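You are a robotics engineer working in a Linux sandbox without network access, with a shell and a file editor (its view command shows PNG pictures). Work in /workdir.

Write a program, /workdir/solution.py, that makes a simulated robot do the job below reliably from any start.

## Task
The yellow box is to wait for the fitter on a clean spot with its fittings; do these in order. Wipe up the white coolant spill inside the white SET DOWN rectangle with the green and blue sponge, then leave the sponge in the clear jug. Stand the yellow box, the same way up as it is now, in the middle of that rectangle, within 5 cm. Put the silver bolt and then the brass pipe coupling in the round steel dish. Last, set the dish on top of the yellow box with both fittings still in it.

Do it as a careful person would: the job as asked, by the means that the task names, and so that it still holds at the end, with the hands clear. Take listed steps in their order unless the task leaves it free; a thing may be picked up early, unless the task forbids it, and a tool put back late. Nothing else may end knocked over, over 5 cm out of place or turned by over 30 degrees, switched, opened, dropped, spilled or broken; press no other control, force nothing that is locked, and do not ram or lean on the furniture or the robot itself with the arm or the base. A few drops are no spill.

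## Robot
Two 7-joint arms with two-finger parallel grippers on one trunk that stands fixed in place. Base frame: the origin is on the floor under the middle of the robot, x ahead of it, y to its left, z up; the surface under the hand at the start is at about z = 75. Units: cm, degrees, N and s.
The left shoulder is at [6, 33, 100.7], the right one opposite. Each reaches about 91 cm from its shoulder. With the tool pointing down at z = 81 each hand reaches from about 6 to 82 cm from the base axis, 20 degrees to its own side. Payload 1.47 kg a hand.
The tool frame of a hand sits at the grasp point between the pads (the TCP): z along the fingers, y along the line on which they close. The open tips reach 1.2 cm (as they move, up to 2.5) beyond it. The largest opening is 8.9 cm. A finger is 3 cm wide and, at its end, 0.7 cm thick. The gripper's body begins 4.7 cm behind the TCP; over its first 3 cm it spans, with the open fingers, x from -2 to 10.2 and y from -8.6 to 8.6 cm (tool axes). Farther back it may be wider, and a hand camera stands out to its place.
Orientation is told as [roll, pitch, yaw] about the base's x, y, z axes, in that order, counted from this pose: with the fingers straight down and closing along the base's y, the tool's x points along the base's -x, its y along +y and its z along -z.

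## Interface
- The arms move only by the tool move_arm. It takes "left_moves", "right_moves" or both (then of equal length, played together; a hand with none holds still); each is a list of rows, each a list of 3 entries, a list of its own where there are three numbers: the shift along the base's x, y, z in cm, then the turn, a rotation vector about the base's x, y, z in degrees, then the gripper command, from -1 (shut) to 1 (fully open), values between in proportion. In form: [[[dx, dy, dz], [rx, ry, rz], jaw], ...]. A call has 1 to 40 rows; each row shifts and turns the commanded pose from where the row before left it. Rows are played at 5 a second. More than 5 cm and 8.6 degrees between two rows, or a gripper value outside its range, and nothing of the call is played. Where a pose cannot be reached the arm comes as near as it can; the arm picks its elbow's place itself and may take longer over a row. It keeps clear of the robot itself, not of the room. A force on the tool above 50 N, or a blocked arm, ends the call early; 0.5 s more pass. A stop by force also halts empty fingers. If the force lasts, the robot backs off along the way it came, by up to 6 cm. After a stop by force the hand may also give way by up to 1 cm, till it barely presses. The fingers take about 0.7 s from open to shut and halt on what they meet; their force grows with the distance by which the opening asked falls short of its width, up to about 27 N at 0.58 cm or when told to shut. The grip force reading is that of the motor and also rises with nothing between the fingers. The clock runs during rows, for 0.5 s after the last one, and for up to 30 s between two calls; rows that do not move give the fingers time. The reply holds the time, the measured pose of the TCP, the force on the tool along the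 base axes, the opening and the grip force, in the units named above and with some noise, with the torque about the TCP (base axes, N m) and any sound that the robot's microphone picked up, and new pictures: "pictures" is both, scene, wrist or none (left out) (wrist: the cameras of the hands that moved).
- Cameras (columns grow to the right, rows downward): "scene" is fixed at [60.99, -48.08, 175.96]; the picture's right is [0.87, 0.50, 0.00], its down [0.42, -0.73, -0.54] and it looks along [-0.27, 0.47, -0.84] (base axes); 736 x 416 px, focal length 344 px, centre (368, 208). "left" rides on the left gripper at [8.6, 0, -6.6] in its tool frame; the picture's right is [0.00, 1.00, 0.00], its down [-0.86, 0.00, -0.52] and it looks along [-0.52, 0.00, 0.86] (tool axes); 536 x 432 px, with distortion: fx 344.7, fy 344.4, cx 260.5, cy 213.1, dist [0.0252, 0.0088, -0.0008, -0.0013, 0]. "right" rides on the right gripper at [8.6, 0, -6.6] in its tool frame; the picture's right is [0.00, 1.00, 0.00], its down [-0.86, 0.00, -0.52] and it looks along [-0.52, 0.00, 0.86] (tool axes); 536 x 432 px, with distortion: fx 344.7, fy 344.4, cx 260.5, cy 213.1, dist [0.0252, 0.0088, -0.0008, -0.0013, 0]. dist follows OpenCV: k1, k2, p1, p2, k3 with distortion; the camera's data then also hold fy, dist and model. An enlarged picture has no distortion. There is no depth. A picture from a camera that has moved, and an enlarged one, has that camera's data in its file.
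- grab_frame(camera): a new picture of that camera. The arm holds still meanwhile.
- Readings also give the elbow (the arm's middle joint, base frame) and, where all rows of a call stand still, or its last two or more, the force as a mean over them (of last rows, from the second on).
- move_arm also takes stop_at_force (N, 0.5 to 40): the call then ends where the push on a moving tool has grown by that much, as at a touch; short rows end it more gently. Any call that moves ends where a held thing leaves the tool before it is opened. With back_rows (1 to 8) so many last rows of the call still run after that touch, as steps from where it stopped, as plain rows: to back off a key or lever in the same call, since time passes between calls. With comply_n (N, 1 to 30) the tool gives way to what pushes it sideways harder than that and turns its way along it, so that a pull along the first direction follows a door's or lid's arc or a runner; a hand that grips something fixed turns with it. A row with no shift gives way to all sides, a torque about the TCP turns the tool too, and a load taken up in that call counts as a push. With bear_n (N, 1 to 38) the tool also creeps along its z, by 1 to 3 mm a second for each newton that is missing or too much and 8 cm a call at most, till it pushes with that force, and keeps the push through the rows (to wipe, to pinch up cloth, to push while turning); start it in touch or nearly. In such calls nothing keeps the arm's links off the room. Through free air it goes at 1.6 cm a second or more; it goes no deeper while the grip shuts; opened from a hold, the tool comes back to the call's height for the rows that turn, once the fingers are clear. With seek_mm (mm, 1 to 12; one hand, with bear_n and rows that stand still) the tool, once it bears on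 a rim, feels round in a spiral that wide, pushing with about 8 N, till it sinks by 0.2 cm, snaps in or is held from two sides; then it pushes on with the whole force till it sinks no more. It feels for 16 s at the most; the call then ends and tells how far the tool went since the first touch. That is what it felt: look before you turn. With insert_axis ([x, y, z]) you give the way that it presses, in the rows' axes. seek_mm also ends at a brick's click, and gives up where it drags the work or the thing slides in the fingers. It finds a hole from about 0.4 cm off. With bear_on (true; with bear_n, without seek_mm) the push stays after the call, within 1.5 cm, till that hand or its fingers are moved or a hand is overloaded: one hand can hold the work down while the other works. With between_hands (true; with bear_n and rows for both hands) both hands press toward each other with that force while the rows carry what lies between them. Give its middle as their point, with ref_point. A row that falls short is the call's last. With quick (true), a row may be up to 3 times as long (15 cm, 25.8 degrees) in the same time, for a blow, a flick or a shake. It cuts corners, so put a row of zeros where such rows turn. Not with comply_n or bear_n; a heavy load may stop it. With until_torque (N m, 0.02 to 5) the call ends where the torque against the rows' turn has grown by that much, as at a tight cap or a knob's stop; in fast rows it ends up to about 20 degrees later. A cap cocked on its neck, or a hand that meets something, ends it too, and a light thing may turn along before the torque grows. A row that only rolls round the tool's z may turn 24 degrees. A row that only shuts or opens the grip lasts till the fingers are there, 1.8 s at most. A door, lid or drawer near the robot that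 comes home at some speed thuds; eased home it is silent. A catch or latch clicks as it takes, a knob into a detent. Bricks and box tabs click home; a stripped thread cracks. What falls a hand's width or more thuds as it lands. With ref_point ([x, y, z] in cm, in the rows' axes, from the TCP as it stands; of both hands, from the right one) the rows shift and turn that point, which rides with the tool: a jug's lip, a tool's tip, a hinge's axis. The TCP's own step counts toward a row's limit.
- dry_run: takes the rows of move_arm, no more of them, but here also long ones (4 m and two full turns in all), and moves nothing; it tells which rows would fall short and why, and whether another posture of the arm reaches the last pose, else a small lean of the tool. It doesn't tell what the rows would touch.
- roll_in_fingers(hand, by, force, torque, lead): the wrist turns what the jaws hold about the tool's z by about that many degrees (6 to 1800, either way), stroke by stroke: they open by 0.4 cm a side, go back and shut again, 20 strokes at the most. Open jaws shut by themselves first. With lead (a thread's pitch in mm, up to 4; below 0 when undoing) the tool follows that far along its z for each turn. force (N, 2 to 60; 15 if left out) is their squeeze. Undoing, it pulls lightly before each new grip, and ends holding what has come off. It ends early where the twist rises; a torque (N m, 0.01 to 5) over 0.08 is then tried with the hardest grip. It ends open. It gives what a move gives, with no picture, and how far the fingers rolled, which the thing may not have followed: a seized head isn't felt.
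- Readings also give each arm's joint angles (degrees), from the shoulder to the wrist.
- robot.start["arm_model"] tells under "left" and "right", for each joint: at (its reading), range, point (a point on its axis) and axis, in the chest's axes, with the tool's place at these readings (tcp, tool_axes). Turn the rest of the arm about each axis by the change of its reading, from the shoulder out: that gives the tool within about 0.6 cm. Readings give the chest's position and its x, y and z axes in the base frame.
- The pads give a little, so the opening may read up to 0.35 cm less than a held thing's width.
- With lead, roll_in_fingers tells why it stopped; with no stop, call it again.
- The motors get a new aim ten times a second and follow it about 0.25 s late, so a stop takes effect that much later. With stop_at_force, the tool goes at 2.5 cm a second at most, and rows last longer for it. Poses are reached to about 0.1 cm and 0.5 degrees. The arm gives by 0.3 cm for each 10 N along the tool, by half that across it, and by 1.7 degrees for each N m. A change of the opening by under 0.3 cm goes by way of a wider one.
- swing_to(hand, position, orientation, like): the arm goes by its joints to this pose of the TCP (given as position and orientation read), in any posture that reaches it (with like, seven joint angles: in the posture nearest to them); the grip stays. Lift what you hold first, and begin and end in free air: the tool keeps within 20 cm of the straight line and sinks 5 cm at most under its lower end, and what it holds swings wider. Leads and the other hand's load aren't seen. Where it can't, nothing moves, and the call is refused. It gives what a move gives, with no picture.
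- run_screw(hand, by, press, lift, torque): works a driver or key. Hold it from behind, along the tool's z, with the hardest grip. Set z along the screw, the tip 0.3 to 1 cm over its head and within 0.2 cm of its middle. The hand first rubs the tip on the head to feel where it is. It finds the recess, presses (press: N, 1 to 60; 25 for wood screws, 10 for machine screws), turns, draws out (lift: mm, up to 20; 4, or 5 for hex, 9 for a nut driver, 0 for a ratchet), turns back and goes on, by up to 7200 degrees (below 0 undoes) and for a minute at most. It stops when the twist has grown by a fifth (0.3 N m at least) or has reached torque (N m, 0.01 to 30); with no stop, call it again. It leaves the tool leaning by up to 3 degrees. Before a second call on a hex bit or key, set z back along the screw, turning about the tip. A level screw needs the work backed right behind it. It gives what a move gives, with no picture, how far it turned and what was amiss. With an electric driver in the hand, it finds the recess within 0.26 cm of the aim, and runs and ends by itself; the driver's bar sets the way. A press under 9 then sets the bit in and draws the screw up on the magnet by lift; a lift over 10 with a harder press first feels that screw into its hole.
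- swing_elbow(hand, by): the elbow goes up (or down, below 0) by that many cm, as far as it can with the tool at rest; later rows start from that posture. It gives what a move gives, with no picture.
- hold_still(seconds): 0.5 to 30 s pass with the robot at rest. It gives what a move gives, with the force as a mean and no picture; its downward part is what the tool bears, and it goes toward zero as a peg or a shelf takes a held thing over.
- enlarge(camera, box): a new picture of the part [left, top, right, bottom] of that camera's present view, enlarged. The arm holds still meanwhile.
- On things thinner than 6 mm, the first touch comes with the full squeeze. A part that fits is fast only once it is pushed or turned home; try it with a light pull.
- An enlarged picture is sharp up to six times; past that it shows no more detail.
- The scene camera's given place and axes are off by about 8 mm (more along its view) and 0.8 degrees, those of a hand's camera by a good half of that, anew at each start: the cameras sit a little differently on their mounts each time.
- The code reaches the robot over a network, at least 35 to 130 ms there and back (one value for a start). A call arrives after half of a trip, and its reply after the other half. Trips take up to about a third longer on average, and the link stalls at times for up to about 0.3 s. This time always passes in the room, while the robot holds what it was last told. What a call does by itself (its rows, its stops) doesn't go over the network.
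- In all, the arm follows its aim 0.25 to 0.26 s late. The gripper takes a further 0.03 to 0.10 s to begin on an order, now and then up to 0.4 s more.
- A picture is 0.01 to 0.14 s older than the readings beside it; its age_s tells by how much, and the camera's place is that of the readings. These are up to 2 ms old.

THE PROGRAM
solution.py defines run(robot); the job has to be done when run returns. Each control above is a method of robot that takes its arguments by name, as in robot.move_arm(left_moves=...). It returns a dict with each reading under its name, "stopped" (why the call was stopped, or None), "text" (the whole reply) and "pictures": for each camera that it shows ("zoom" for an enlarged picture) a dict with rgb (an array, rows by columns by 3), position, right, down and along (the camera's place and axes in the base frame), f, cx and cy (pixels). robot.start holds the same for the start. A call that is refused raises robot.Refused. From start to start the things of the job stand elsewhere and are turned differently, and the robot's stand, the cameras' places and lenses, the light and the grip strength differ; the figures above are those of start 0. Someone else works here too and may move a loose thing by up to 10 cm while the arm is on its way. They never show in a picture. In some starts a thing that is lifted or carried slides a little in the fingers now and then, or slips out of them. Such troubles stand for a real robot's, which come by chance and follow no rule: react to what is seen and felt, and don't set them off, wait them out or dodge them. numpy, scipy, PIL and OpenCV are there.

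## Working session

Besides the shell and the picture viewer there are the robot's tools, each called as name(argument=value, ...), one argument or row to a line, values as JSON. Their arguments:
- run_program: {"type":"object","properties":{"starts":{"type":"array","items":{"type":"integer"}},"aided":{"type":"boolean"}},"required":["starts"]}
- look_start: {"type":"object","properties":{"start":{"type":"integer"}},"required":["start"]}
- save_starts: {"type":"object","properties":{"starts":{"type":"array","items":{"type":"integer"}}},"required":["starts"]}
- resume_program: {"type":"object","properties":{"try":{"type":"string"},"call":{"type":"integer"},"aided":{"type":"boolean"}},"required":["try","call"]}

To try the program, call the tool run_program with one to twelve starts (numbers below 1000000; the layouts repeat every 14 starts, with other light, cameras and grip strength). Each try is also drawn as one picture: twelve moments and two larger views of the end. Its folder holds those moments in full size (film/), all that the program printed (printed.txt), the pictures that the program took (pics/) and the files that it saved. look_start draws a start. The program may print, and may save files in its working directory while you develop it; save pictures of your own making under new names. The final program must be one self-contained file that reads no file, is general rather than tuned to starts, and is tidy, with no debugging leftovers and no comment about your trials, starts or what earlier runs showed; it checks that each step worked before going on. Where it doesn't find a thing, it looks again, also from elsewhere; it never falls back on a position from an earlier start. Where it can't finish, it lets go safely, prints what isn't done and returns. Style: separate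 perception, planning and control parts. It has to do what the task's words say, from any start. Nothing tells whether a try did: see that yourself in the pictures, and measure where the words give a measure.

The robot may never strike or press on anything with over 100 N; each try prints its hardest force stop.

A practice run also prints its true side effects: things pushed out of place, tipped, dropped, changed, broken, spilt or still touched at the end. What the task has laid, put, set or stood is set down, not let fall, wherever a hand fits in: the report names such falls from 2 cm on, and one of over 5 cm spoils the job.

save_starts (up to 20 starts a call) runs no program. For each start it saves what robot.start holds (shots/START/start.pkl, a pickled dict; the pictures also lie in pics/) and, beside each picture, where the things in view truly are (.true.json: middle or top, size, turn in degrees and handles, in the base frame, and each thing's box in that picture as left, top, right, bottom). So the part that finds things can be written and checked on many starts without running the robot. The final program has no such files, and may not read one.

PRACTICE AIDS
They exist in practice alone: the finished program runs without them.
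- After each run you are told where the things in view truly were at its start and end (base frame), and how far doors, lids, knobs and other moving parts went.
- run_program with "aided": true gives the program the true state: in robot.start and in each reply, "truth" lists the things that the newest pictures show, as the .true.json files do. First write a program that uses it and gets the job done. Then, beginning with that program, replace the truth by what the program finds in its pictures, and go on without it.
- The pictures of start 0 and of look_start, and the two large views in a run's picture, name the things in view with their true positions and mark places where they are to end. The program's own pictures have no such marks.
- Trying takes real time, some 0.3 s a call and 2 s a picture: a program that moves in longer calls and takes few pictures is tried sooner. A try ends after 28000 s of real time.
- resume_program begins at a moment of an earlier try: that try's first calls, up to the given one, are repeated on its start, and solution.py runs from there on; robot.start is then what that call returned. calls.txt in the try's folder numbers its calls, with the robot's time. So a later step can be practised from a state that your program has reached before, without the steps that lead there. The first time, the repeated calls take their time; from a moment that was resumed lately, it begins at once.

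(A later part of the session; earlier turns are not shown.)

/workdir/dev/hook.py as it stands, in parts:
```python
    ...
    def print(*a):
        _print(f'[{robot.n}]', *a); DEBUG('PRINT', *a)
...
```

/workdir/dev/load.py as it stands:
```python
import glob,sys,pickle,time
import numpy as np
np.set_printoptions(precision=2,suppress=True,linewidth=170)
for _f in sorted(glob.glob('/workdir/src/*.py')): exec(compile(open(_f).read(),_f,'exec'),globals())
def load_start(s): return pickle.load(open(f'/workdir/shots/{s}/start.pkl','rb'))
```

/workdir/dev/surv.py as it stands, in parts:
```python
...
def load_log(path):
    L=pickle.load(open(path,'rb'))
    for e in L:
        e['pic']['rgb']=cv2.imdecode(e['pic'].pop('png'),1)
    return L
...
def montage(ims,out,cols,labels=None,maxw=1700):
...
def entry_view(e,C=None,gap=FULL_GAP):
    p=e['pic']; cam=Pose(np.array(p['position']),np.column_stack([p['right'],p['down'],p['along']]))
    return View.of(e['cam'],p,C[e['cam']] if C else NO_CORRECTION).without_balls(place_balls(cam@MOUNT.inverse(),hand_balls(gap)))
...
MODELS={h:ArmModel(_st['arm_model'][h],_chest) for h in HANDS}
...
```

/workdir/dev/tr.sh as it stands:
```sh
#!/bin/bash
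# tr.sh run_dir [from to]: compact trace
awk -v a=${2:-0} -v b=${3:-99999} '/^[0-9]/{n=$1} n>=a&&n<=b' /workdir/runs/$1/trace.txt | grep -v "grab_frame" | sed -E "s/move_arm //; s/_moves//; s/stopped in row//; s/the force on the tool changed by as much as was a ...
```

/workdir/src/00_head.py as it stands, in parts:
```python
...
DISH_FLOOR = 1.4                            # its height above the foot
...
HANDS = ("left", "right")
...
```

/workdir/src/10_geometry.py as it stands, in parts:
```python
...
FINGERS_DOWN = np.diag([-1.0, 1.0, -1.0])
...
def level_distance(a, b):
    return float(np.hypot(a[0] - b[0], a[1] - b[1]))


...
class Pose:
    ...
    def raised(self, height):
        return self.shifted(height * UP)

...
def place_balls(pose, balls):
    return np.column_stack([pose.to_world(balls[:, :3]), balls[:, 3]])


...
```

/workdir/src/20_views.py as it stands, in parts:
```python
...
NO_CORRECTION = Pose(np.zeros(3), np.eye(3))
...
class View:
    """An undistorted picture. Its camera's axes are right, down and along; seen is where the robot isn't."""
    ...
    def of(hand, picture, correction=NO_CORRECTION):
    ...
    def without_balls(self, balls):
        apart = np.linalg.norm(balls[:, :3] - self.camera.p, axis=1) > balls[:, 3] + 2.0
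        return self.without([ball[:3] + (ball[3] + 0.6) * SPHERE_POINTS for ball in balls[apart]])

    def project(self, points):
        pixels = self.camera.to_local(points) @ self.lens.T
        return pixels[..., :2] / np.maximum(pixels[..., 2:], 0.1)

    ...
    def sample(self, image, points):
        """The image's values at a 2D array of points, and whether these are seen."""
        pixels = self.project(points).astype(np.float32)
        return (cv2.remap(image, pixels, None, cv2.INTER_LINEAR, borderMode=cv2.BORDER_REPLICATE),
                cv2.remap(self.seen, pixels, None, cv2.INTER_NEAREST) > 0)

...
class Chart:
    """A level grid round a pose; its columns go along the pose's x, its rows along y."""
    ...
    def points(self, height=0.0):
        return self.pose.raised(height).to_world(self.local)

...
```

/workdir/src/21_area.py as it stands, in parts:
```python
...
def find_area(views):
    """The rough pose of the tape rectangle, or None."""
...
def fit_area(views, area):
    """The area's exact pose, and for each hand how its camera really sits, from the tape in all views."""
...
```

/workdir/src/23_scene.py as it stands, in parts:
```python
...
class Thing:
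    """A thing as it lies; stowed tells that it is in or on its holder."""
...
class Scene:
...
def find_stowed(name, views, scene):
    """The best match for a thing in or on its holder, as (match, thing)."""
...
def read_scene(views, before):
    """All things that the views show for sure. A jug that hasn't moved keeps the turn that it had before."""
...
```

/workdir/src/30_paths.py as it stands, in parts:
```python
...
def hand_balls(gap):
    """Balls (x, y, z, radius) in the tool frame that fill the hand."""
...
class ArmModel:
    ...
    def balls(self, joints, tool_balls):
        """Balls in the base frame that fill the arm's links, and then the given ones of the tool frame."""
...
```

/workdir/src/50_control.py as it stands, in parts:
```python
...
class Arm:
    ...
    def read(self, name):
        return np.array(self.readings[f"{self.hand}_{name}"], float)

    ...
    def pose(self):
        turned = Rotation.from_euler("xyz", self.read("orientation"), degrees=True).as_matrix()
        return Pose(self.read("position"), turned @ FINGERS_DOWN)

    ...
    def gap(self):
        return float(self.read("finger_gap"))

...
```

run_program(
  starts=[14,15,16,17,18,19,20,21],
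  aided=true,
)

```text
start 14: the program ran to its end; ended at 427 s after 181 calls; force stops 0; side effects: none; picture: runs/011_start14/film.png
truly, at the start (base frame, cm): sponge middle [48.2, 9.2, 76.6]; measuring jug middle [44.0, 39.7, 82.2], turned 76.0 degrees; yellow box middle [57.0, -31.4, 85.8], turned 0.0 degrees; fixture table set-down area top [61.0, 12.0, 75.0], turned 180.0 degrees; bolt middle [35.6, 12.3, 75.9], turned -127.0 degrees; steel parts dish middle [32.4, -25.1, 77.1], turned 119.0 degrees; brass coupling middle [51.2, -6.2, 76.4], turned -65.0 degrees
truly, at the end (base frame, cm): sponge middle [43.6, 38.1, 80.1]; measuring jug middle [44.0, 39.6, 82.2], turned 76.0 degrees; yellow box middle [61.0, 12.1, 85.8], turned 8.0 degrees; bolt middle [60.4, 8.7, 98.9], turned -26.0 degrees; steel parts dish middle [61.5, 11.9, 98.7], turned -140.0 degrees; brass coupling middle [62.6, 13.3, 99.4], turned -24.0 degrees
truly, parts that move: outer green start button slides from 0 (shut) to 4 (open) mm: -0 at the start, -0 to -0 on the way, -0 at the end; blue reset button slides from 0 (shut) to 4 (open) mm: -0 at the start, -0 to -0 on the way, -0 at the end; red emergency stop slides from 0 (shut) to 8 (open) mm: 0 at the start, 0 to 0 on the way, 0 at the end; power switch turns from 0 (shut) to 90 (open) degrees: 90 at the start, 90 to 90 on the way, 90 at the end
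[181] The job is done.

start 15: the program ran to its end; ended at 440 s after 181 calls; force stops 0; side effects: none; picture: runs/011_start15/film.png
truly, at the start (base frame, cm): sponge middle [69.2, -11.1, 76.6]; measuring jug middle [36.9, 11.7, 82.2], turned -91.0 degrees; yellow box middle [62.0, -36.8, 85.8], turned 0.0 degrees; fixture table set-down area top [66.0, 12.0, 75.0], turned -180.0 degrees; bolt middle [42.9, -18.5, 75.9], turned -61.0 degrees; steel parts dish middle [37.8, -36.7, 77.1], turned 120.0 degrees; brass coupling middle [52.5, -17.3, 76.4], turned -149.0 degrees
truly, at the end (base frame, cm): sponge middle [37.1, 13.4, 80.1]; measuring jug middle [36.9, 11.7, 82.2], turned -91.0 degrees; yellow box middle [66.4, 12.1, 85.8], turned 8.0 degrees; bolt middle [67.2, 8.3, 98.9], turned -2.0 degrees; steel parts dish middle [67.0, 11.5, 98.7], turned 180.0 degrees; brass coupling middle [67.5, 13.1, 99.4], turned -15.0 degrees
truly, parts that move: outer green start button slides from 0 (shut) to 4 (open) mm: -0 at the start, -0 to -0 on the way, -0 at the end; blue reset button slides from 0 (shut) to 4 (open) mm: -0 at the start, -0 to -0 on the way, -0 at the end; red emergency stop slides from 0 (shut) to 8 (open) mm: 0 at the start, 0 to 0 on the way, 0 at the end; power switch turns from 0 (shut) to 90 (open) degrees: 90 at the start, 90 to 90 on the way, 90 at the end
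[181] The job is done.

start 16: the program ran to its end; ended at 576 s after 237 calls; force stops 0; side effects: none; picture: runs/011_start16/film.png
truly, at the start (base frame, cm): sponge middle [52.2, 27.3, 76.6]; measuring jug middle [37.2, 16.8, 82.2], turned 88.0 degrees; yellow box middle [62.0, -25.7, 85.8], turned 0.0 degrees; fixture table set-down area top [66.0, 22.0, 75.0], turned 180.0 degrees; bolt middle [38.6, -7.7, 75.9], turned 178.0 degrees; steel parts dish middle [40.4, -29.3, 77.1], turned 54.0 degrees; brass coupling middle [48.5, -7.9, 76.4], turned 98.0 degrees
truly, at the end (base frame, cm): sponge middle [37.1, 15.5, 80.1]; measuring jug middle [37.2, 16.9, 82.2], turned 88.0 degrees; yellow box middle [66.2, 22.3, 85.8], turned -8.0 degrees; fixture table set-down area top [66.0, 22.0, 75.0], turned 180.0 degrees; bolt middle [70.0, 21.8, 98.9], turned 79.0 degrees; steel parts dish middle [66.8, 21.6, 98.7], turned -46.0 degrees; brass coupling middle [65.7, 23.2, 99.4], turned 29.0 degrees
truly, parts that move: outer green start button slides from 0 (shut) to 4 (open) mm: -0 at the start, -0 to -0 on the way, -0 at the end; blue reset button slides from 0 (shut) to 4 (open) mm: -0 at the start, -0 to -0 on the way, -0 at the end; red emergency stop slides from 0 (shut) to 8 (open) mm: 0 at the start, 0 to 0 on the way, 0 at the end
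[237] The job is done.

start 17: the program ran to its end; ended at 506 s after 205 calls; force stops 0; side effects: none; picture: runs/011_start17/film.png
truly, at the start (base frame, cm): sponge middle [50.3, 3.7, 76.6]; measuring jug middle [41.8, 24.0, 82.2], turned 132.0 degrees; yellow box middle [62.0, -32.8, 85.8], turned 0.0 degrees; fixture table set-down area top [66.0, 12.0, 75.0], turned 180.0 degrees; bolt middle [45.9, -13.3, 75.9], turned 125.0 degrees; steel parts dish middle [38.3, -28.3, 77.1], turned -116.0 degrees; brass coupling middle [35.6, 4.9, 76.4], turned 143.0 degrees
truly, at the end (base frame, cm): sponge middle [42.3, 22.5, 80.1]; measuring jug middle [41.7, 23.8, 82.2], turned 132.0 degrees; yellow box middle [66.1, 12.0, 85.8], turned 0.0 degrees; bolt middle [65.6, 8.5, 98.9], turned 163.0 degrees; steel parts dish middle [66.6, 11.5, 98.7], turned -76.0 degrees; brass coupling middle [66.9, 13.4, 99.4], turned 164.0 degrees
truly, parts that move: outer green start button slides from 0 (shut) to 4 (open) mm: -0 at the start, -0 to -0 on the way, -0 at the end; blue reset button slides from 0 (shut) to 4 (open) mm: -0 at the start, -0 to -0 on the way, -0 at the end; red emergency stop slides from 0 (shut) to 8 (open) mm: 0 at the start, 0 to 0 on the way, 0 at the end
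[139] Setback: the right arm stopped: stopped in row 8 (right hand): the held thing left the tool; the commanded pose is now the measured one
[205] The job is done.

start 18: the program ran to its end; ended at 708 s after 297 calls; force stops 0; side effects: none; picture: runs/011_start18/film.png
truly, at the start (base frame, cm): sponge middle [56.8, -7.7, 76.6]; measuring jug middle [41.8, 33.4, 82.2], turned -111.0 degrees; yellow box middle [62.0, -31.6, 85.8], turned 0.0 degrees; fixture table set-down area top [66.0, 17.0, 75.0], turned 180.0 degrees; bolt middle [34.9, -3.2, 75.9], turned -116.0 degrees; steel parts dish middle [42.0, -44.1, 77.1], turned 105.0 degrees; brass coupling middle [34.0, 6.9, 76.4], turned 5.0 degrees
truly, at the end (base frame, cm): sponge middle [42.5, 34.9, 80.1]; measuring jug middle [41.8, 33.4, 82.2], turned -111.0 degrees; yellow box middle [66.0, 17.0, 85.8], turned 0.0 degrees; fixture table set-down area top [66.0, 17.0, 75.0], turned 180.0 degrees; bolt middle [38.9, -43.2, 77.3], turned -114.0 degrees; steel parts dish middle [42.0, -44.1, 77.1], turned 105.0 degrees; brass coupling middle [34.0, 6.9, 76.4], turned 5.0 degrees
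truly, parts that move: outer green start button slides from 0 (shut) to 4 (open) mm: -0 at the start, -0 to -0 on the way, -0 at the end; blue reset button slides from 0 (shut) to 4 (open) mm: -0 at the start, -0 to -0 on the way, -0 at the end; red emergency stop slides from 0 (shut) to 8 (open) mm: 0 at the start, 0 to 0 on the way, 0 at the end
[141] Setback: the bolt isn't to be seen
[167] Setback: the bolt isn't to be seen
[193] Setback: the bolt isn't to be seen
[219] Setback: the bolt isn't to be seen
[245] Setback: the bolt isn't to be seen
[271] Setback: the bolt isn't to be seen
[297] Stopped, as 7 tries were not enough: the bolt is not in the dish; the coupling is not in the dish; the dish is not on the box.

start 19: the program ran to its end; ended at 478 s after 203 calls; force stops 0; side effects: none; picture: runs/011_start19/film.png
truly, at the start (base frame, cm): sponge middle [56.4, -9.0, 76.6]; measuring jug middle [31.2, 19.0, 82.2], turned -103.0 degrees; yellow box middle [57.0, -27.2, 85.8], turned 0.0 degrees; fixture table set-down area top [61.0, 22.0, 75.0], turned 180.0 degrees; bolt middle [28.5, -7.7, 75.9], turned 27.0 degrees; steel parts dish middle [31.7, -23.8, 77.1], turned 90.0 degrees; brass coupling middle [46.9, -6.1, 76.4], turned 84.0 degrees
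truly, at the end (base frame, cm): sponge middle [31.4, 20.2, 80.1]; measuring jug middle [31.1, 19.0, 82.2], turned -103.0 degrees; yellow box middle [61.1, 22.0, 85.8], turned -8.0 degrees; bolt middle [60.7, 24.2, 98.9], turned 16.0 degrees; steel parts dish middle [61.6, 21.3, 98.7], turned 93.0 degrees; brass coupling middle [63.0, 20.1, 99.4], turned 57.0 degrees
truly, parts that move: outer green start button slides from 0 (shut) to 4 (open) mm: -0 at the start, -0 to -0 on the way, -0 at the end; blue reset button slides from 0 (shut) to 4 (open) mm: -0 at the start, -0 to -0 on the way, -0 at the end; red emergency stop slides from 0 (shut) to 8 (open) mm: 0 at the start, 0 to 0 on the way, 0 at the end; power switch turns from 0 (shut) to 90 (open) degrees: 90 at the start, 90 to 90 on the way, 90 at the end
[203] The job is done.

start 20: the program ran to its end; ended at 574 s after 239 calls; force stops 0; side effects: yellow box tipped; bush tipped; bush tipped; bush was pushed out of place; bush was pushed out of place; picture: runs/011_start20/film.png
truly, at the start (base frame, cm): sponge middle [52.0, -6.1, 76.6]; measuring jug middle [43.0, 36.9, 82.2], turned 159.0 degrees; yellow box middle [57.0, -36.0, 85.8], turned 0.0 degrees; fixture table set-down area top [61.0, 12.0, 75.0], turned 180.0 degrees; bolt middle [42.9, -12.5, 75.9], turned -98.0 degrees; steel parts dish middle [33.1, -38.2, 77.1], turned -78.0 degrees; brass coupling middle [54.2, -15.3, 76.4], turned 16.0 degrees
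truly, at the end (base frame, cm): sponge middle [44.6, 36.3, 80.1]; measuring jug middle [43.1, 36.9, 82.2], turned 159.0 degrees; yellow box middle [68.7, 8.9, 86.1], turned -5.0 degrees; fixture table set-down area top [61.0, 12.0, 75.0], turned 180.0 degrees; bolt middle [42.9, -12.5, 75.9], turned -98.0 degrees; steel parts dish middle [33.1, -38.2, 77.1], turned -78.0 degrees; brass coupling middle [54.2, -15.3, 76.4], turned 16.0 degrees
truly, parts that move: outer green start button slides from 0 (shut) to 4 (open) mm: -0 at the start, -0 to -0 on the way, -0 at the end; blue reset button slides from 0 (shut) to 4 (open) mm: -0 at the start, -0 to -0 on the way, -0 at the end; red emergency stop slides from 0 (shut) to 8 (open) mm: 0 at the start, 0 to 0 on the way, 0 at the end; power switch turns from 0 (shut) to 90 (open) degrees: 90 at the start, 90 to 90 on the way, 90 at the end; pressure knob turns from 0 (shut) to 240 (open) degrees: 150 at the start, 150 to 150 on the way, 150 at the end; inner green start button slides from 0 (shut) to 4 (open) mm: -0 at the start, -0 to -0 on the way, -0 at the end
[86] Setback: the right arm stopped: stopped in row 22 (right hand): the held thing left the tool; the commanded pose is now the measured one
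[112] Setback: the box isn't to be seen
[138] Setback: the box isn't to be seen
[160] Setback: the box isn't in the hand
[182] Setback: the box isn't in the hand
[206] Setback: the box isn't in the hand
[228] Setback: the box isn't in the hand
[239] Stopped, as 7 tries were not enough: the box is not in the middle of the rectangle; the bolt is not in the dish; the coupling is not in the dish; the dish is not on the box.

start 21: the program ran to its end; ended at 908 s after 364 calls; force stops 0; side effects: none; picture: runs/011_start21/film.png
truly, at the start (base frame, cm): sponge middle [59.3, -2.5, 76.6]; measuring jug middle [30.0, 14.3, 82.2], turned -15.0 degrees; yellow box middle [52.0, -35.4, 85.8], turned 0.0 degrees; fixture table set-down area top [56.0, 12.0, 75.0], turned 180.0 degrees; bolt middle [48.1, -9.8, 75.9], turned 41.0 degrees; steel parts dish middle [32.3, -34.9, 77.1], turned -147.0 degrees; brass coupling middle [30.5, -20.1, 76.4], turned -3.0 degrees
truly, at the end (base frame, cm): sponge middle [28.6, 14.9, 80.1]; measuring jug middle [30.0, 14.4, 82.2], turned -15.0 degrees; yellow box middle [56.1, 14.1, 85.8], turned 9.0 degrees; bolt middle [30.5, -33.0, 77.3], turned 41.0 degrees; steel parts dish middle [33.3, -34.4, 77.1], turned -149.0 degrees; brass coupling middle [31.0, -37.4, 77.8], turned -11.0 degrees
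truly, parts that move: outer green start button slides from 0 (shut) to 4 (open) mm: -0 at the start, -0 to -0 on the way, -0 at the end; blue reset button slides from 0 (shut) to 4 (open) mm: -0 at the start, -0 to -0 on the way, -0 at the end; red emergency stop slides from 0 (shut) to 8 (open) mm: 0 at the start, 0 to 0 on the way, 0 at the end
[173] Setback: the box isn't where it was
[203] Setback: the box isn't where it was
[233] Setback: the box isn't where it was
[263] Setback: the box isn't where it was
[293] Setback: the box isn't where it was
[323] Setback: the box isn't where it was
[353] Setback: the box isn't where it was
[364] Stopped, as 7 tries were not enough: the dish is not on the box.
```

```bash
cd /workdir; W=230 dev/tr.sh 011_start20 73 90 | grep -v -E "^   # (dish|jug|coupling|bolt|sponge|in jug)"; echo; W=230 dev/tr.sh 011_start17 125 142 | grep -v -E "^   # (dish|jug|coupling|bolt|sponge|in jug)|swing"; grep -h "spread" runs/011_start*/trace.txt | tr '\n' ' '
```

```text
   # spill 0 0.7590522199217852
   # undone ['box', 'bolt', 'coupling', 'dish']
   # errand box box  right [ 54.1 -34.4  96.5] [  24.   -6.  -12.  158. -143.   68. -107.]
74 t179.0 swing_to  r p[45.69,-31.14,111.91] o[-89.9,-0.1,68.8] F[0.1,0.2,0.6] gap8.84 g0.1 q[24,-50,-4,165,-116,49,-146]
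75 t185.8 {'right': 4, F: 8.0} r p[45.64,-31.13,96.61] o[-89.9,-0.2,68.8] F[0.7,-0.4,-0.4] gap8.84 g0.0 q[27,-21,0,172,-128,71,-112]
   # spread 16 0
77 t187.9 {'right': 5} r p[45.65,-31.12,96.61] o[-89.9,-0.2,68.7] F[0.0,-0.2,0.4] gap3.02 g0.1 q[27,-21,0,172,-127,71,-112]
78 t193.3 {'right': 24, F: 5.0} r p[54.19,-34.36,96.41] o[-89.9,-0.2,68.7] F[0.7,-1.2,0.3] gap3.02 g0.1 q[19,-6,-6,158,-143,68,-107]
79 t195.1 {'right': 4} r p[54.2,-34.3,96.52] o[-90.1,-0.1,68.7] F[-0.2,1.3,2.4] gap0.19 g24.6 q[19,-6,-6,158,-143,68,-107]
80 t196.3 {'right': 2} r p[54.1,-34.37,98.41] o[-89.2,-0.1,68.7] F[0.2,-0.8,-9.0] gap0.19 g25.1 q[19,-11,-7,158,-142,63,-111]
      TRUTH yellow box [57.0, -36.0, 85.8] -> [56.6, -35.9, 87.7] yaw 0.0 tilt 1
81 t197.7 hold_still {'seconds': 0.8} l p[30.03,36.96,124.69] o[-0.1,-0.1,120.1] F[0.5,-0.4,-0.7] gap8.88 g0.1 q[-10,-33,0,98,0,114,-70] r p[54.07,-34.4,98.4] o[-89.7,0.1,68.7] F[0.2,-0.2,-10.3] T[0.18,0.55,-0.03] gap0.19 g25.0 q[
82 t203.4 {'right': 22} r p[58.33,13.22,98.55] o[-90.0,-0.2,77.8] F[-0.2,-0.4,-0.1] gap0.01 g20.1 q[49,39,14,93,-108,82,-139] STOP  22: the held thing left the tool; the commanded pose is now the measured one
      TRUTH yellow box [56.7, -36.0, 87.7] -> [68.7, 8.9, 86.1] yaw -5.0 tilt 69
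83 t205.0 {'right': 4} r p[58.33,13.22,98.55] o[-90.0,-0.2,77.8] F[0.3,0.0,0.5] gap2.99 g0.0 q[49,39,14,93,-108,82,-139]
84 t207.0 {'right': 7} r p[49.84,15.1,111.9] o[-89.8,-0.1,77.8] F[0.0,0.5,0.1] gap2.99 g0.1 q[54,24,18,95,-100,87,-151]
85 t209.0 {'right': 5} r p[49.85,15.1,111.87] o[-89.9,-0.3,77.8] F[-0.4,0.6,0.7] gap8.89 g0.0 q[54,24,18,95,-100,87,-151]
86 t211.7 swing_to  r p[29.91,-36.99,124.71] o[0.3,0.1,-120.1] F[0.4,-0.2,-1.1] gap8.89 g0.1 q[-10,-33,0,98,0,114,-70]
   # PRINT Setback: the right arm stopped:  22: the held thing left the tool; the commanded pose is now the measured one
87 t214.4 swing_to  l p[41.16,17.93,119.03] o[0.1,17.9,35.2] F[-0.8,0.1,0.5] gap8.88 g0.1 q[12,-4,1,84,14,112,-127]
89 t218.9 swing_to  l p[53.14,21.83,111.07] o[0.1,20.2,179.9] F[0.1,-0.9,0.1] gap8.88 g0.1 q[14,-14,2,115,-5,60,17]

   # box [(0.87, [66.1, 11.9]), (0.0, None)]
   # undone ['coupling', 'dish']
   # errand coupling coupling  right [35.8  4.9 77.7] [ 52.  20.   0. 126.  -0.  34.  89.]
128 t327.5 {'right': 5, F: 8.0} r p[35.91,4.85,87.65] o[0.2,-0.1,142.8] F[-0.1,0.6,0.3] gap8.87 g0.1 q[40,9,12,122,-2,50,91]
   # again coupling 0.83 (array([-0.38, -0.  ,  0.  ]), 0)
130 t329.7 {'right': 4} r p[35.9,4.84,87.64] o[0.1,-0.1,142.8] F[-0.1,0.5,0.4] gap5.29 g0.0 q[40,9,12,122,-2,49,91]
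131 t330.5 {'right': 1} r p[35.74,4.86,87.63] o[0.1,-0.1,142.8] F[-0.7,-0.7,0.3] gap5.29 g0.0 q[40,9,12,122,-2,49,91]
132 t336.4 {'right': 26, F: 5.0} r p[35.58,4.9,77.64] o[0.1,-0.1,142.8] F[0.0,0.2,0.3] gap5.29 g0.0 q[42,20,10,126,-6,34,94]
133 t338.4 {'right': 5} r p[35.58,4.9,77.65] o[0.1,-0.1,142.8] F[0.4,-1.0,0.1] gap3.07 g27.5 q[42,20,10,126,-6,34,94]
134 t339.6 {'right': 3} r p[35.67,4.76,80.79] o[0.1,-0.1,142.7] F[0.5,0.0,-0.7] gap3.07 g27.8 q[41,16,11,126,-5,39,92]
      TRUTH brass coupling [35.6, 4.9, 76.4] -> [35.7, 4.8, 79.5] yaw 143.0 tilt 0
135 t341.8 {'right': 9} r p[38.55,-17.96,84.14] o[-0.3,-0.2,132.2] F[1.0,-1.7,-0.5] gap0.03 g20.5 q[25,-9,0,150,0,39,72] STOP  8: the held thing left the tool; the commanded pose is now the measured one
      TRUTH brass coupling [35.7, 4.8, 79.5] -> [35.0, -2.7, 76.4] yaw 110.0 tilt 0
136 t343.9 {'right': 5} r p[38.46,-17.66,84.13] o[-0.4,0.0,132.5] F[-0.9,-0.8,0.1] gap5.34 g0.2 q[25,-9,0,150,0,39,72]
137 t345.9 {'right': 7} r p[38.58,-17.61,105.82] o[-0.4,0.0,132.5] F[0.4,-0.2,0.0] gap5.34 g0.0 q[23,-24,2,125,1,78,72]
138 t347.7 {'right': 4} r p[38.59,-17.6,105.88] o[-0.4,0.0,132.5] F[-0.1,0.1,-0.7] gap8.87 g0.0 q[23,-23,2,125,1,78,72]
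   # PRINT Setback: the right arm stopped:  8: the held thing left the tool; the commanded pose is now the measured one
   # spread 0 0    # spread 0 0    # spread 1 0    # spread 0 0    # spread 2 0    # spread 2 0    # spread 0 0    # spread 0 0    # spread 0 0    # spread 0 0    # spread 0 0    # spread 16 0    # spread 0 0    # spread 1 0    # spread 0 0    # spread 0 0    # spread 15 0    # spread 1422 1417    # spread 963 949    # spread 1502 1490    # spread 893 879    # spread 788 771    # spread 1485 1479    # spread 838 823 
```

View /workdir/runs/011_start20/film.png

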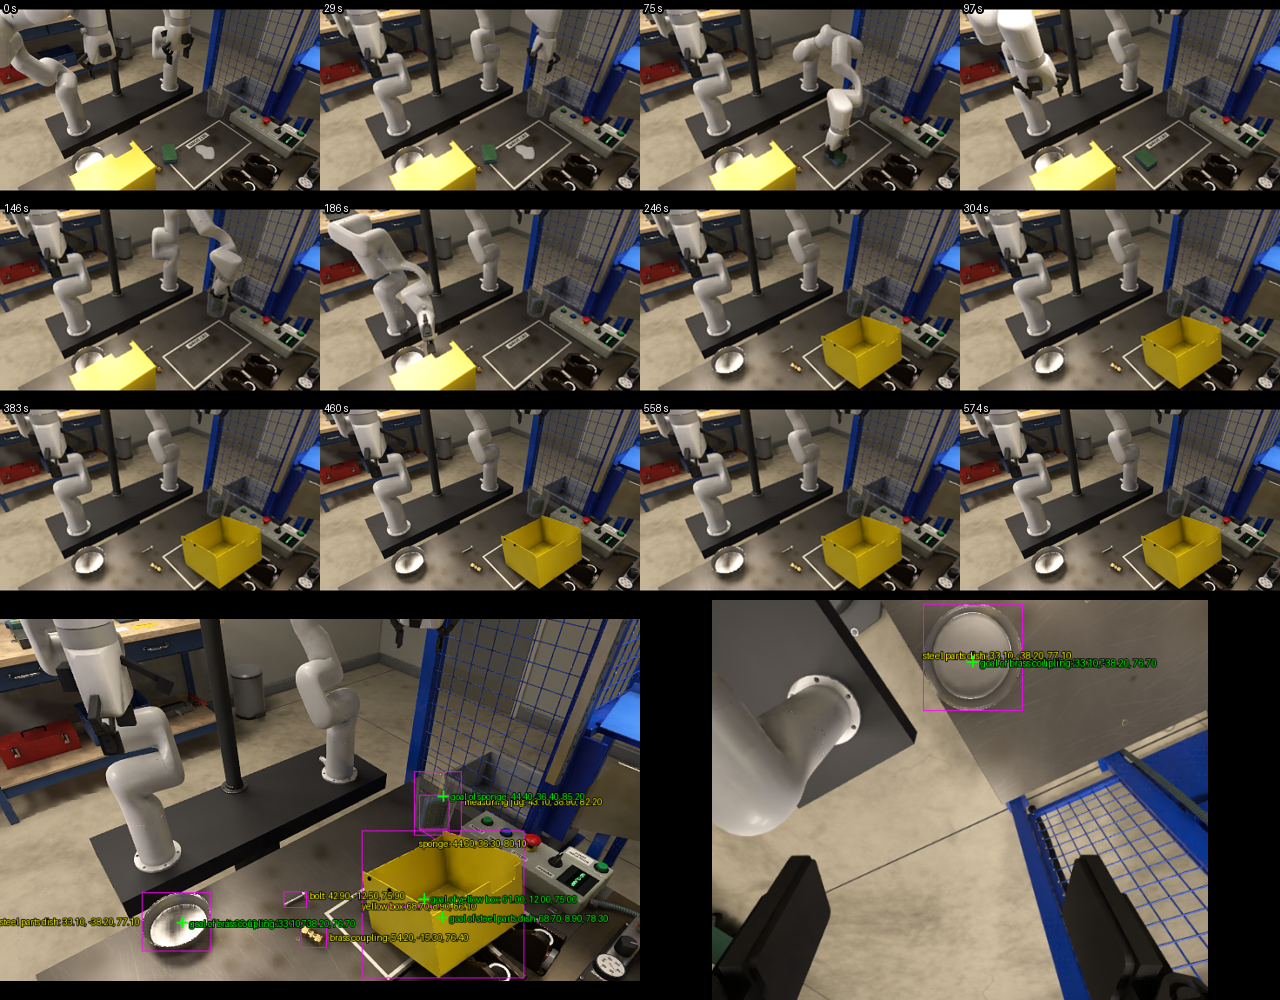

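```bash
cd /workdir && grep -E "# (bolt|dish) " runs/011_start18/trace.txt | head -14 | cut -c1-100; grep -E "# (errand|undone|spill|sponge |jug |in jug)" runs/011_start16/trace.txt | cut -c1-90 | head -40; cat > /tmp/a.py <<'E'
exec(open('/workdir/dev/surv.py').read())
L=load_log('/workdir/runs/011_start21/log.pkl')
es=[e for e in L if 140<=e['n']<=173 and e['cam']=='scene']
print([(e['n'],e['cam']) for e in es])
ims=[e['pic']['rgb'] for e in es]
L=load_log('/workdir/runs/011_start18/log.pkl')
es=[e for e in L if 116<=e['n']<=141 and e['cam']=='right']
print([(e['n'],e['cam']) for e in es])
crops=[]
for e in es:
    v=entry_view(e); c=v.project(np.array([42,-44.1,77.])).astype(int)
    crops.append(cv2.resize(cv2.getRectSubPix(v.rgb,(160,160),tuple(map(float,c))),(240,240)))
montage(ims,'/workdir/v/a.png',2); montage(crops,'/workdir/v/b.png',6,[e['n'] for e in es])
E
python3 /tmp/a.py
```

```text
   # dish [(0.61, [42.1, -44.3]), (0.18, [49.0, -28.2])]
   # bolt [(0.65, [35.3, -3.2]), (0.29, [37.3, -47.2])]
   # dish [(0.61, [42.1, -44.3]), (0.2, [48.8, -30.6])]
   # bolt [(0.64, [35.0, -3.4]), (0.25, [37.6, -46.5])]
   # dish [(0.6, [42.1, -44.3]), (0.19, [48.9, -30.6])]
   # bolt [(0.68, [35.2, -3.0]), (0.26, [38.5, -47.3])]
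   # dish [(0.59, [42.1, -44.3]), (0.17, [53.6, 23.5])]
   # bolt [(0.66, [35.2, -3.1]), (0.23, [37.2, -47.1])]
   # dish [(0.61, [42.1, -44.3]), (0.18, [53.6, 23.5])]
   # bolt [(0.25, [77.0, -1.3]), (0.36, [37.8, -45.8])]
   # dish [(0.59, [42.1, -44.2]), (0.17, [68.1, 25.7])]
   # bolt [(0.21, [77.0, -1.3]), (0.35, [39.0, -43.4])]
   # dish [(0.59, [42.1, -44.3]), (0.18, [53.6, 23.5])]
   # bolt [(0.31, [77.0, -1.3]), (0.33, [38.8, -43.9])]
   # sponge [(0.99, [52.3, 27.4]), (0.0, None)]
   # jug [(0.39, [37.2, 15.4]), (0.0, None)]
   # in jug 0.0
   # spill 1429 0.7633310328962503
   # undone ['spill', 'sponge', 'box', 'bolt', 'coupling', 'dish']
   # errand spill sponge  left [52.3 27.4 78.4] [   7.   17.   -0.  130.    0.   34. -104.
   # sponge [(0.98, [69.2, 7.9]), (0.0, None)]
   # jug [(0.38, [37.2, 15.4]), (0.0, None)]
   # in jug 0.0
   # spill 0 0.6399355877616747
   # undone ['sponge', 'box', 'bolt', 'coupling', 'dish']
   # errand sponge sponge  left [65.2  5.6 77.8] [ 50.  48. -14.  97. -81.  49. 138.]
   # sponge [(0.57, [35.2, 12.4]), (0.0, None)]
   # jug [(0.34, [37.2, 15.4]), (0.0, None)]
   # in jug 0.0
   # sponge [(0.65, [37.2, 15.5]), (0.0, None)]
   # jug [(0.32, [37.2, 15.4]), (0.0, None)]
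   # in jug 1.0
   # spill 0 0.8201978375891419
   # undone ['box', 'bolt', 'coupling', 'dish']
   # errand box box  right [ 59.7 -25.9  96.5] [  22.    1.  -10.  149. -166.   61.   83.]
   # sponge [(0.59, [35.4, 12.3]), (0.0, None)]
   # jug [(0.34, [37.2, 15.4]), (0.0, None)]
   # in jug 0.0
   # sponge [(0.69, [37.2, 15.5]), (0.0, None)]
   # jug [(0.32, [37.2, 15.4]), (0.0, None)]
   # in jug 1.0
   # undone ['bolt', 'coupling', 'dish']
   # errand bolt bolt  right [38.7 -7.7 77.6] [  38.   10.    0.  141.   -0.   29. -140.]
   # sponge [(0.59, [35.3, 12.4]), (0.0, None)]
   # jug [(0.34, [37.2, 15.4]), (0.0, None)]
   # in jug 0.0
   # sponge [(0.67, [37.2, 15.5]), (0.0, None)]
   # jug [(0.32, [37.2, 15.4]), (0.0, None)]
   # in jug 1.0
   # undone ['coupling', 'dish']
   # errand coupling coupling  right [48.6 -7.9 77.7] [ 31.  22.   0. 123.  -0.  35. 112.]
   # sponge [(0.63, [35.4, 12.3]), (0.0, None)]
   # jug [(0.34, [37.2, 15.4]), (0.0, None)]
   # in jug 0.0
[(154, 'scene'), (166, 'scene')]
[(122, 'right'), (124, 'right'), (132, 'right'), (134, 'right'), (137, 'right'), (139, 'right')]
```

View /workdir/v/a.png

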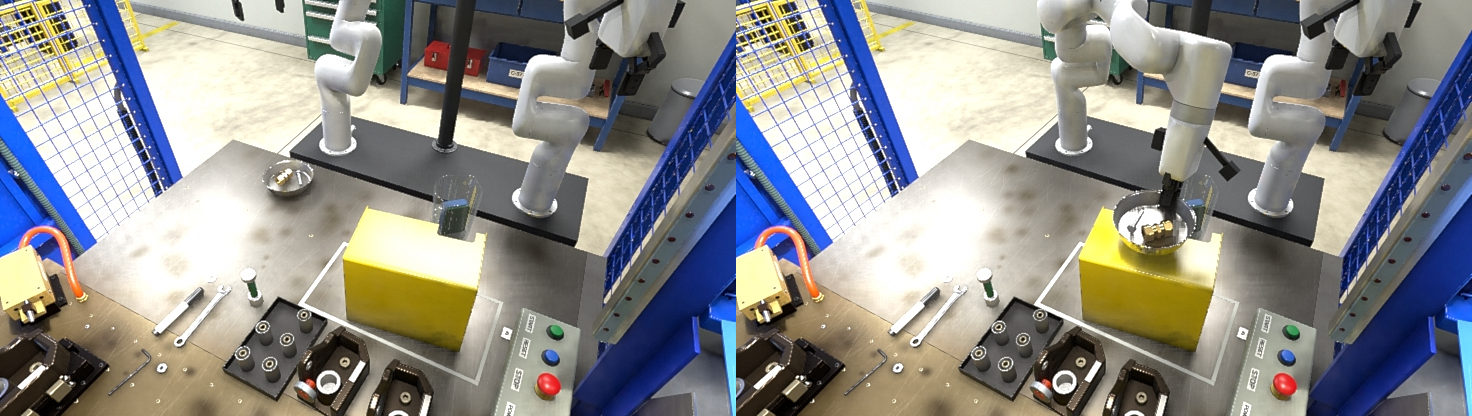

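View /workdir/v/b.png

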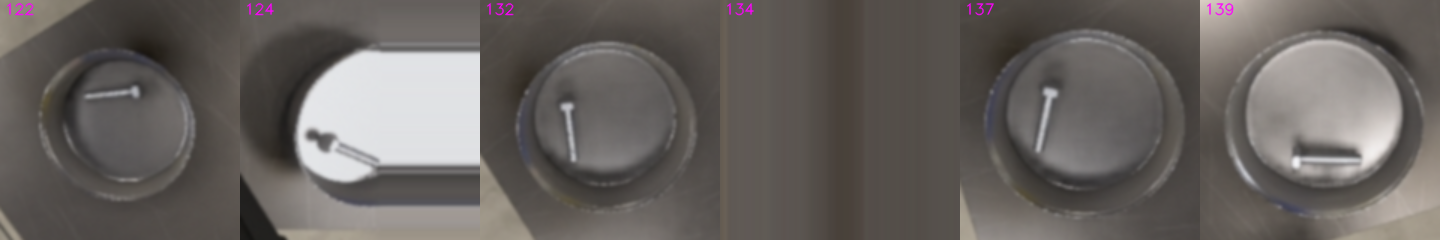

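```bash
cd /workdir && cat > dev/replay.py <<'E'
exec(open('/workdir/dev/surv.py').read())
def arm_balls(last):
    out=[]
    for h in HANDS:
        R=Rotation.from_euler('xyz',last[h+'_orientation'],degrees=True).as_matrix()@FINGERS_DOWN
        out+= [MODELS[h].balls(np.array(last[h+'_joint angles'],float),np.empty((0,4))),place_balls(Pose(np.array(last[h+'_position'],float),R),hand_balls(last[h+'_finger_gap']))]
    return np.vstack(out)
def view_of(e,C=None):
    return View.of(e['cam'],e['pic'],(C or {}).get(e['cam'],NO_CORRECTION)).without_balls(arm_balls(e['last']))
def surveys(run):
    """yields (n, views, T, area, entries)"""
    L=load_log(f'/workdir/runs/{run}/log.pkl'); groups=[]; cur=[]
    for e in L:
        if e['n']==0: continue
        if e['cam']=='scene':
            if len(cur)>=3: groups.append(cur)
            cur=[]
        elif e['cam'] in HANDS and e['last'][e['cam']+'_position'][2]>105.5 and e['last'][e['cam']+'_finger_gap']>8.5: cur.append(e)
    C=None
    for g in groups:
        if C is None:
            vs=[view_of(e) for e in g[:4]]; area,C=fit_area(vs,find_area(vs))
        yield g[0]['n'],[view_of(e,C) for e in g],g[-1]['T'],area,g,C
def truth_in_dish(T,name):
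    t=T[{'coupling':'brass coupling'}.get(name,name)]['centre']; d=T['steel parts dish']['centre']
    return level_distance(t,d)<7 and abs(t[2]-d[2])<2.5
E
cat > /tmp/a.py <<'E'
exec(open('/workdir/dev/replay.py').read())
import os
out=[]
for run in sys.argv[2:]:
    seen=0
    for n,views,T,area,g,C in surveys(run):
        if not all(k in T for k in ('bolt','steel parts dish','brass coupling')): continue
        key=(truth_in_dish(T,'bolt'),truth_in_dish(T,'coupling'),T['steel parts dish']['centre'][2]>90)
        if sum(o['run']==run and o['key']==key for o in out)>=2: continue
        sc=read_scene(views[:4],Scene(area,{}))
        if 'dish' not in sc.things: print(run,n,'no dish'); continue
        out.append(dict(run=run,n=n,key=key,T=T,area=area,things={k:(t.pose.p,t.pose.R,t.size,t.stowed) for k,t in sc.things.items()},C={h:(c.p,c.R) for h,c in C.items()},
             g=[dict(cam=e['cam'],last=e['last'],pic={**{k:v for k,v in e['pic'].items() if k!='rgb'},'png':cv2.imencode('.png',e['pic']['rgb'])[1]}) for e in g]))
pickle.dump(out,open(sys.argv[1],'wb')); print(len(out))
E
ls runs | tr '\n' ' '; time (python3 /tmp/a.py /tmp/d1.pkl 009_start3 010_start7 010_start10 011_start14 011_start15 & python3 /tmp/a.py /tmp/d2.pkl 011_start16 011_start17 011_start18 011_start19 011_start21; wait)
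```

```text
002_start3 003_start3 004_start3 005_start100 006_start101 007_start101 008_start102 008_start103 008_start104 008_start105 008_start106 008_start107 008_start108 008_start109 008_start110 008_start111 008_start112 008_start113 009_start3 010_start10 010_start12 010_start5 010_start7 011_start14 011_start15 011_start16 011_start17 011_start18 011_start19 011_start20 011_start21 Traceback (most recent call last):
  File "/tmp/a.py", line 6, in <module>
    for n,views,T,area,g,C in surveys(run):
                              ~~~~~~~^^^^^
  File "<string>", line 18, in surveys
KeyError: 'left_position'
Traceback (most recent call last):
  File "/tmp/a.py", line 6, in <module>
    for n,views,T,area,g,C in surveys(run):
                              ~~~~~~~^^^^^
  File "<string>", line 18, in surveys
KeyError: 'left_position'

real	0m0.958s
user	0m1.651s
sys	0m0.100s
```

```bash
cd /workdir && python3 - <<'E'
s=open('dev/replay.py').read()
s=s.replace("""    L=load_log(f'/workdir/runs/{run}/log.pkl'); groups=[]; cur=[]
""","""    L=load_run(run); groups=[]; cur=[]
""")
s=s.replace("def surveys(run):","""def load_run(run):
    import re,json
    L=load_log(f'/workdir/runs/{run}/log.pkl'); state=dict(L[0]['last']); at={}
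    for line in open(f'/workdir/runs/{run}/trace.txt'):
        if line[0].isdigit():
            for m in re.finditer(r' ([lr]) p(\\[.*?\\]) o(\\[.*?\\]) F\\S+ T\\S+ gap(\\S+) g\\S+ q(\\[.*?\\])',line):
                h={'l':'left','r':'right'}[m[1]]
                state.update({h+'_position':json.loads(m[2]),h+'_orientation':json.loads(m[3]),h+'_finger_gap':float(m[4]),h+'_joint angles':json.loads(m[5])})
            at[int(line.split()[0])]=dict(state)
    for e in L:
        if e['n']: e['last']=at[e['n']]
    return L
def surveys(run):""")
open('dev/replay.py','w').write(s)
E
time (python3 /tmp/a.py /tmp/d1.pkl 009_start3 010_start7 010_start10 011_start14 011_start15 & python3 /tmp/a.py /tmp/d2.pkl 011_start16 011_start17 011_start18 011_start19 011_start21; wait)
```

```text
25
25
real	1m51.506s
user	3m38.144s
sys	0m2.619s
```

```bash
cd /workdir && cat > dev/dishdata.py <<'E'
exec(open('/workdir/dev/replay.py').read())
def cases(*files):
    for f in files:
        for o in pickle.load(open(f,'rb')):
            C={h:Pose(*c) for h,c in o['C'].items()}
            for e in o['g']: e['pic']['rgb']=cv2.imdecode(e['pic'].pop('png'),1)
            sc=Scene(o['area'],{k:Thing(k,Pose(p,R),s,st) for k,(p,R,s,st) in o['things'].items()})
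            yield o,[view_of(e,C) for e in o['g']],sc
E
cat > /tmp/a.py <<'E'
exec(open('/workdir/dev/dishdata.py').read())
ims=[];lab=[]
for o,views,sc in cases('/tmp/d1.pkl','/tmp/d2.pkl'):
    s2=replace(sc,things={k:t for k,t in sc.things.items() if k!='bolt'})
    m,t=find_stowed('bolt',views[:4],s2); s3=replace(s2,things={k:t for k,t in s2.things.items() if k!='coupling'}); mc,tc=find_stowed('coupling',views[:4],s3)
    print(o['run'][4:],o['n'],''.join(str(int(k)) for k in o['key']),f"b{m:.2f} e{level_distance(t.pose.p,o['T']['bolt']['centre']):.1f}" if o['key'][0] else f'b{m:.2f}',f"c{mc:.2f}",end=' | ')
    if o['key'][0] and (o['key'][1] or '18' in o['run']):
        ch=Chart(sc['dish'].pose.raised(DISH_FLOOR),(16,16),0.12)
        row=[]
        for v in views[:4]:
            im,seen=v.sample(v.rgb,ch.points(0.7)); row.append(im*seen[...,None])
        ims.append(np.hstack(row)); lab.append(f"{o['run'][9:]} {m:.2f}")
montage(ims,'/workdir/v/a.png',3,lab)
E
python3 /tmp/a.py
```

```text
start3 4 000 b0.23 c-0.00 | start3 37 000 b0.20 c-0.00 | start3 117 100 b0.66 e0.1 c0.00 | start3 144 110 b0.70 e0.1 c0.75 | start3 172 111 b0.60 e0.1 c0.81 | start7 4 000 b0.21 c0.00 | start7 37 000 b0.17 c0.00 | start7 188 100 b0.65 e0.1 c0.00 | start7 215 110 b0.67 e0.2 c0.69 | start7 243 111 b0.65 e0.2 c0.89 | start10 4 000 b0.09 c0.00 | start10 29 000 b0.11 c0.00 | start10 161 100 b0.62 e0.2 c-0.00 | start10 188 110 b0.63 e0.3 c0.77 | start10 216 111 b0.72 e0.2 c0.87 | start14 4 000 b0.19 c0.00 | start14 37 000 b0.22 c0.00 | start14 117 100 b0.58 e0.3 c0.00 | start14 144 110 b0.59 e0.3 c0.52 | start14 172 111 b0.44 e0.4 c0.83 | start15 4 000 b0.23 c-0.00 | start15 37 000 b0.19 c0.00 | start15 117 100 b0.62 e0.3 c-0.00 | start15 144 110 b0.68 e0.3 c0.80 | start15 172 111 b0.49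 e0.2 c0.85 | start16 4 000 b0.23 c0.00 | start16 37 000 b0.23 c0.00 | start16 148 100 b0.62 e0.2 c-0.00 | start16 190 110 b0.55 e0.2 c0.81 | start16 218 111 b0.69 e0.0 c0.69 | start17 4 000 b0.20 c0.00 | start17 37 000 b0.17 c0.00 | start17 117 100 b0.66 e0.1 c0.00 | start17 141 100 b0.64 e0.2 c0.00 | start17 168 110 b0.65 e0.1 c0.69 | start17 196 111 b0.55 e0.1 c0.85 | start18 4 000 b0.30 c0.00 | start18 37 000 b0.25 c0.00 | start18 117 100 b0.36 e2.8 c-0.00 | start18 143 100 b0.33 e0.8 c0.00 | start19 4 000 b0.15 c0.00 | start19 29 000 b0.14 c0.00 | start19 139 100 b0.76 e0.3 c-0.00 | start19 166 110 b0.76 e0.3 c0.39 | start19 194 111 b0.74 e0.1 c0.63 | start21 4 000 b0.30 c0.00 | start21 37 000 b0.32 c-0.00 | start21 118 100 b0.80 e0.1 c-0.00 | start21 145 110 b0.78 e0.1 c0.63 | start21 175 110 b0.76 e0.2 c0.61 | 
```

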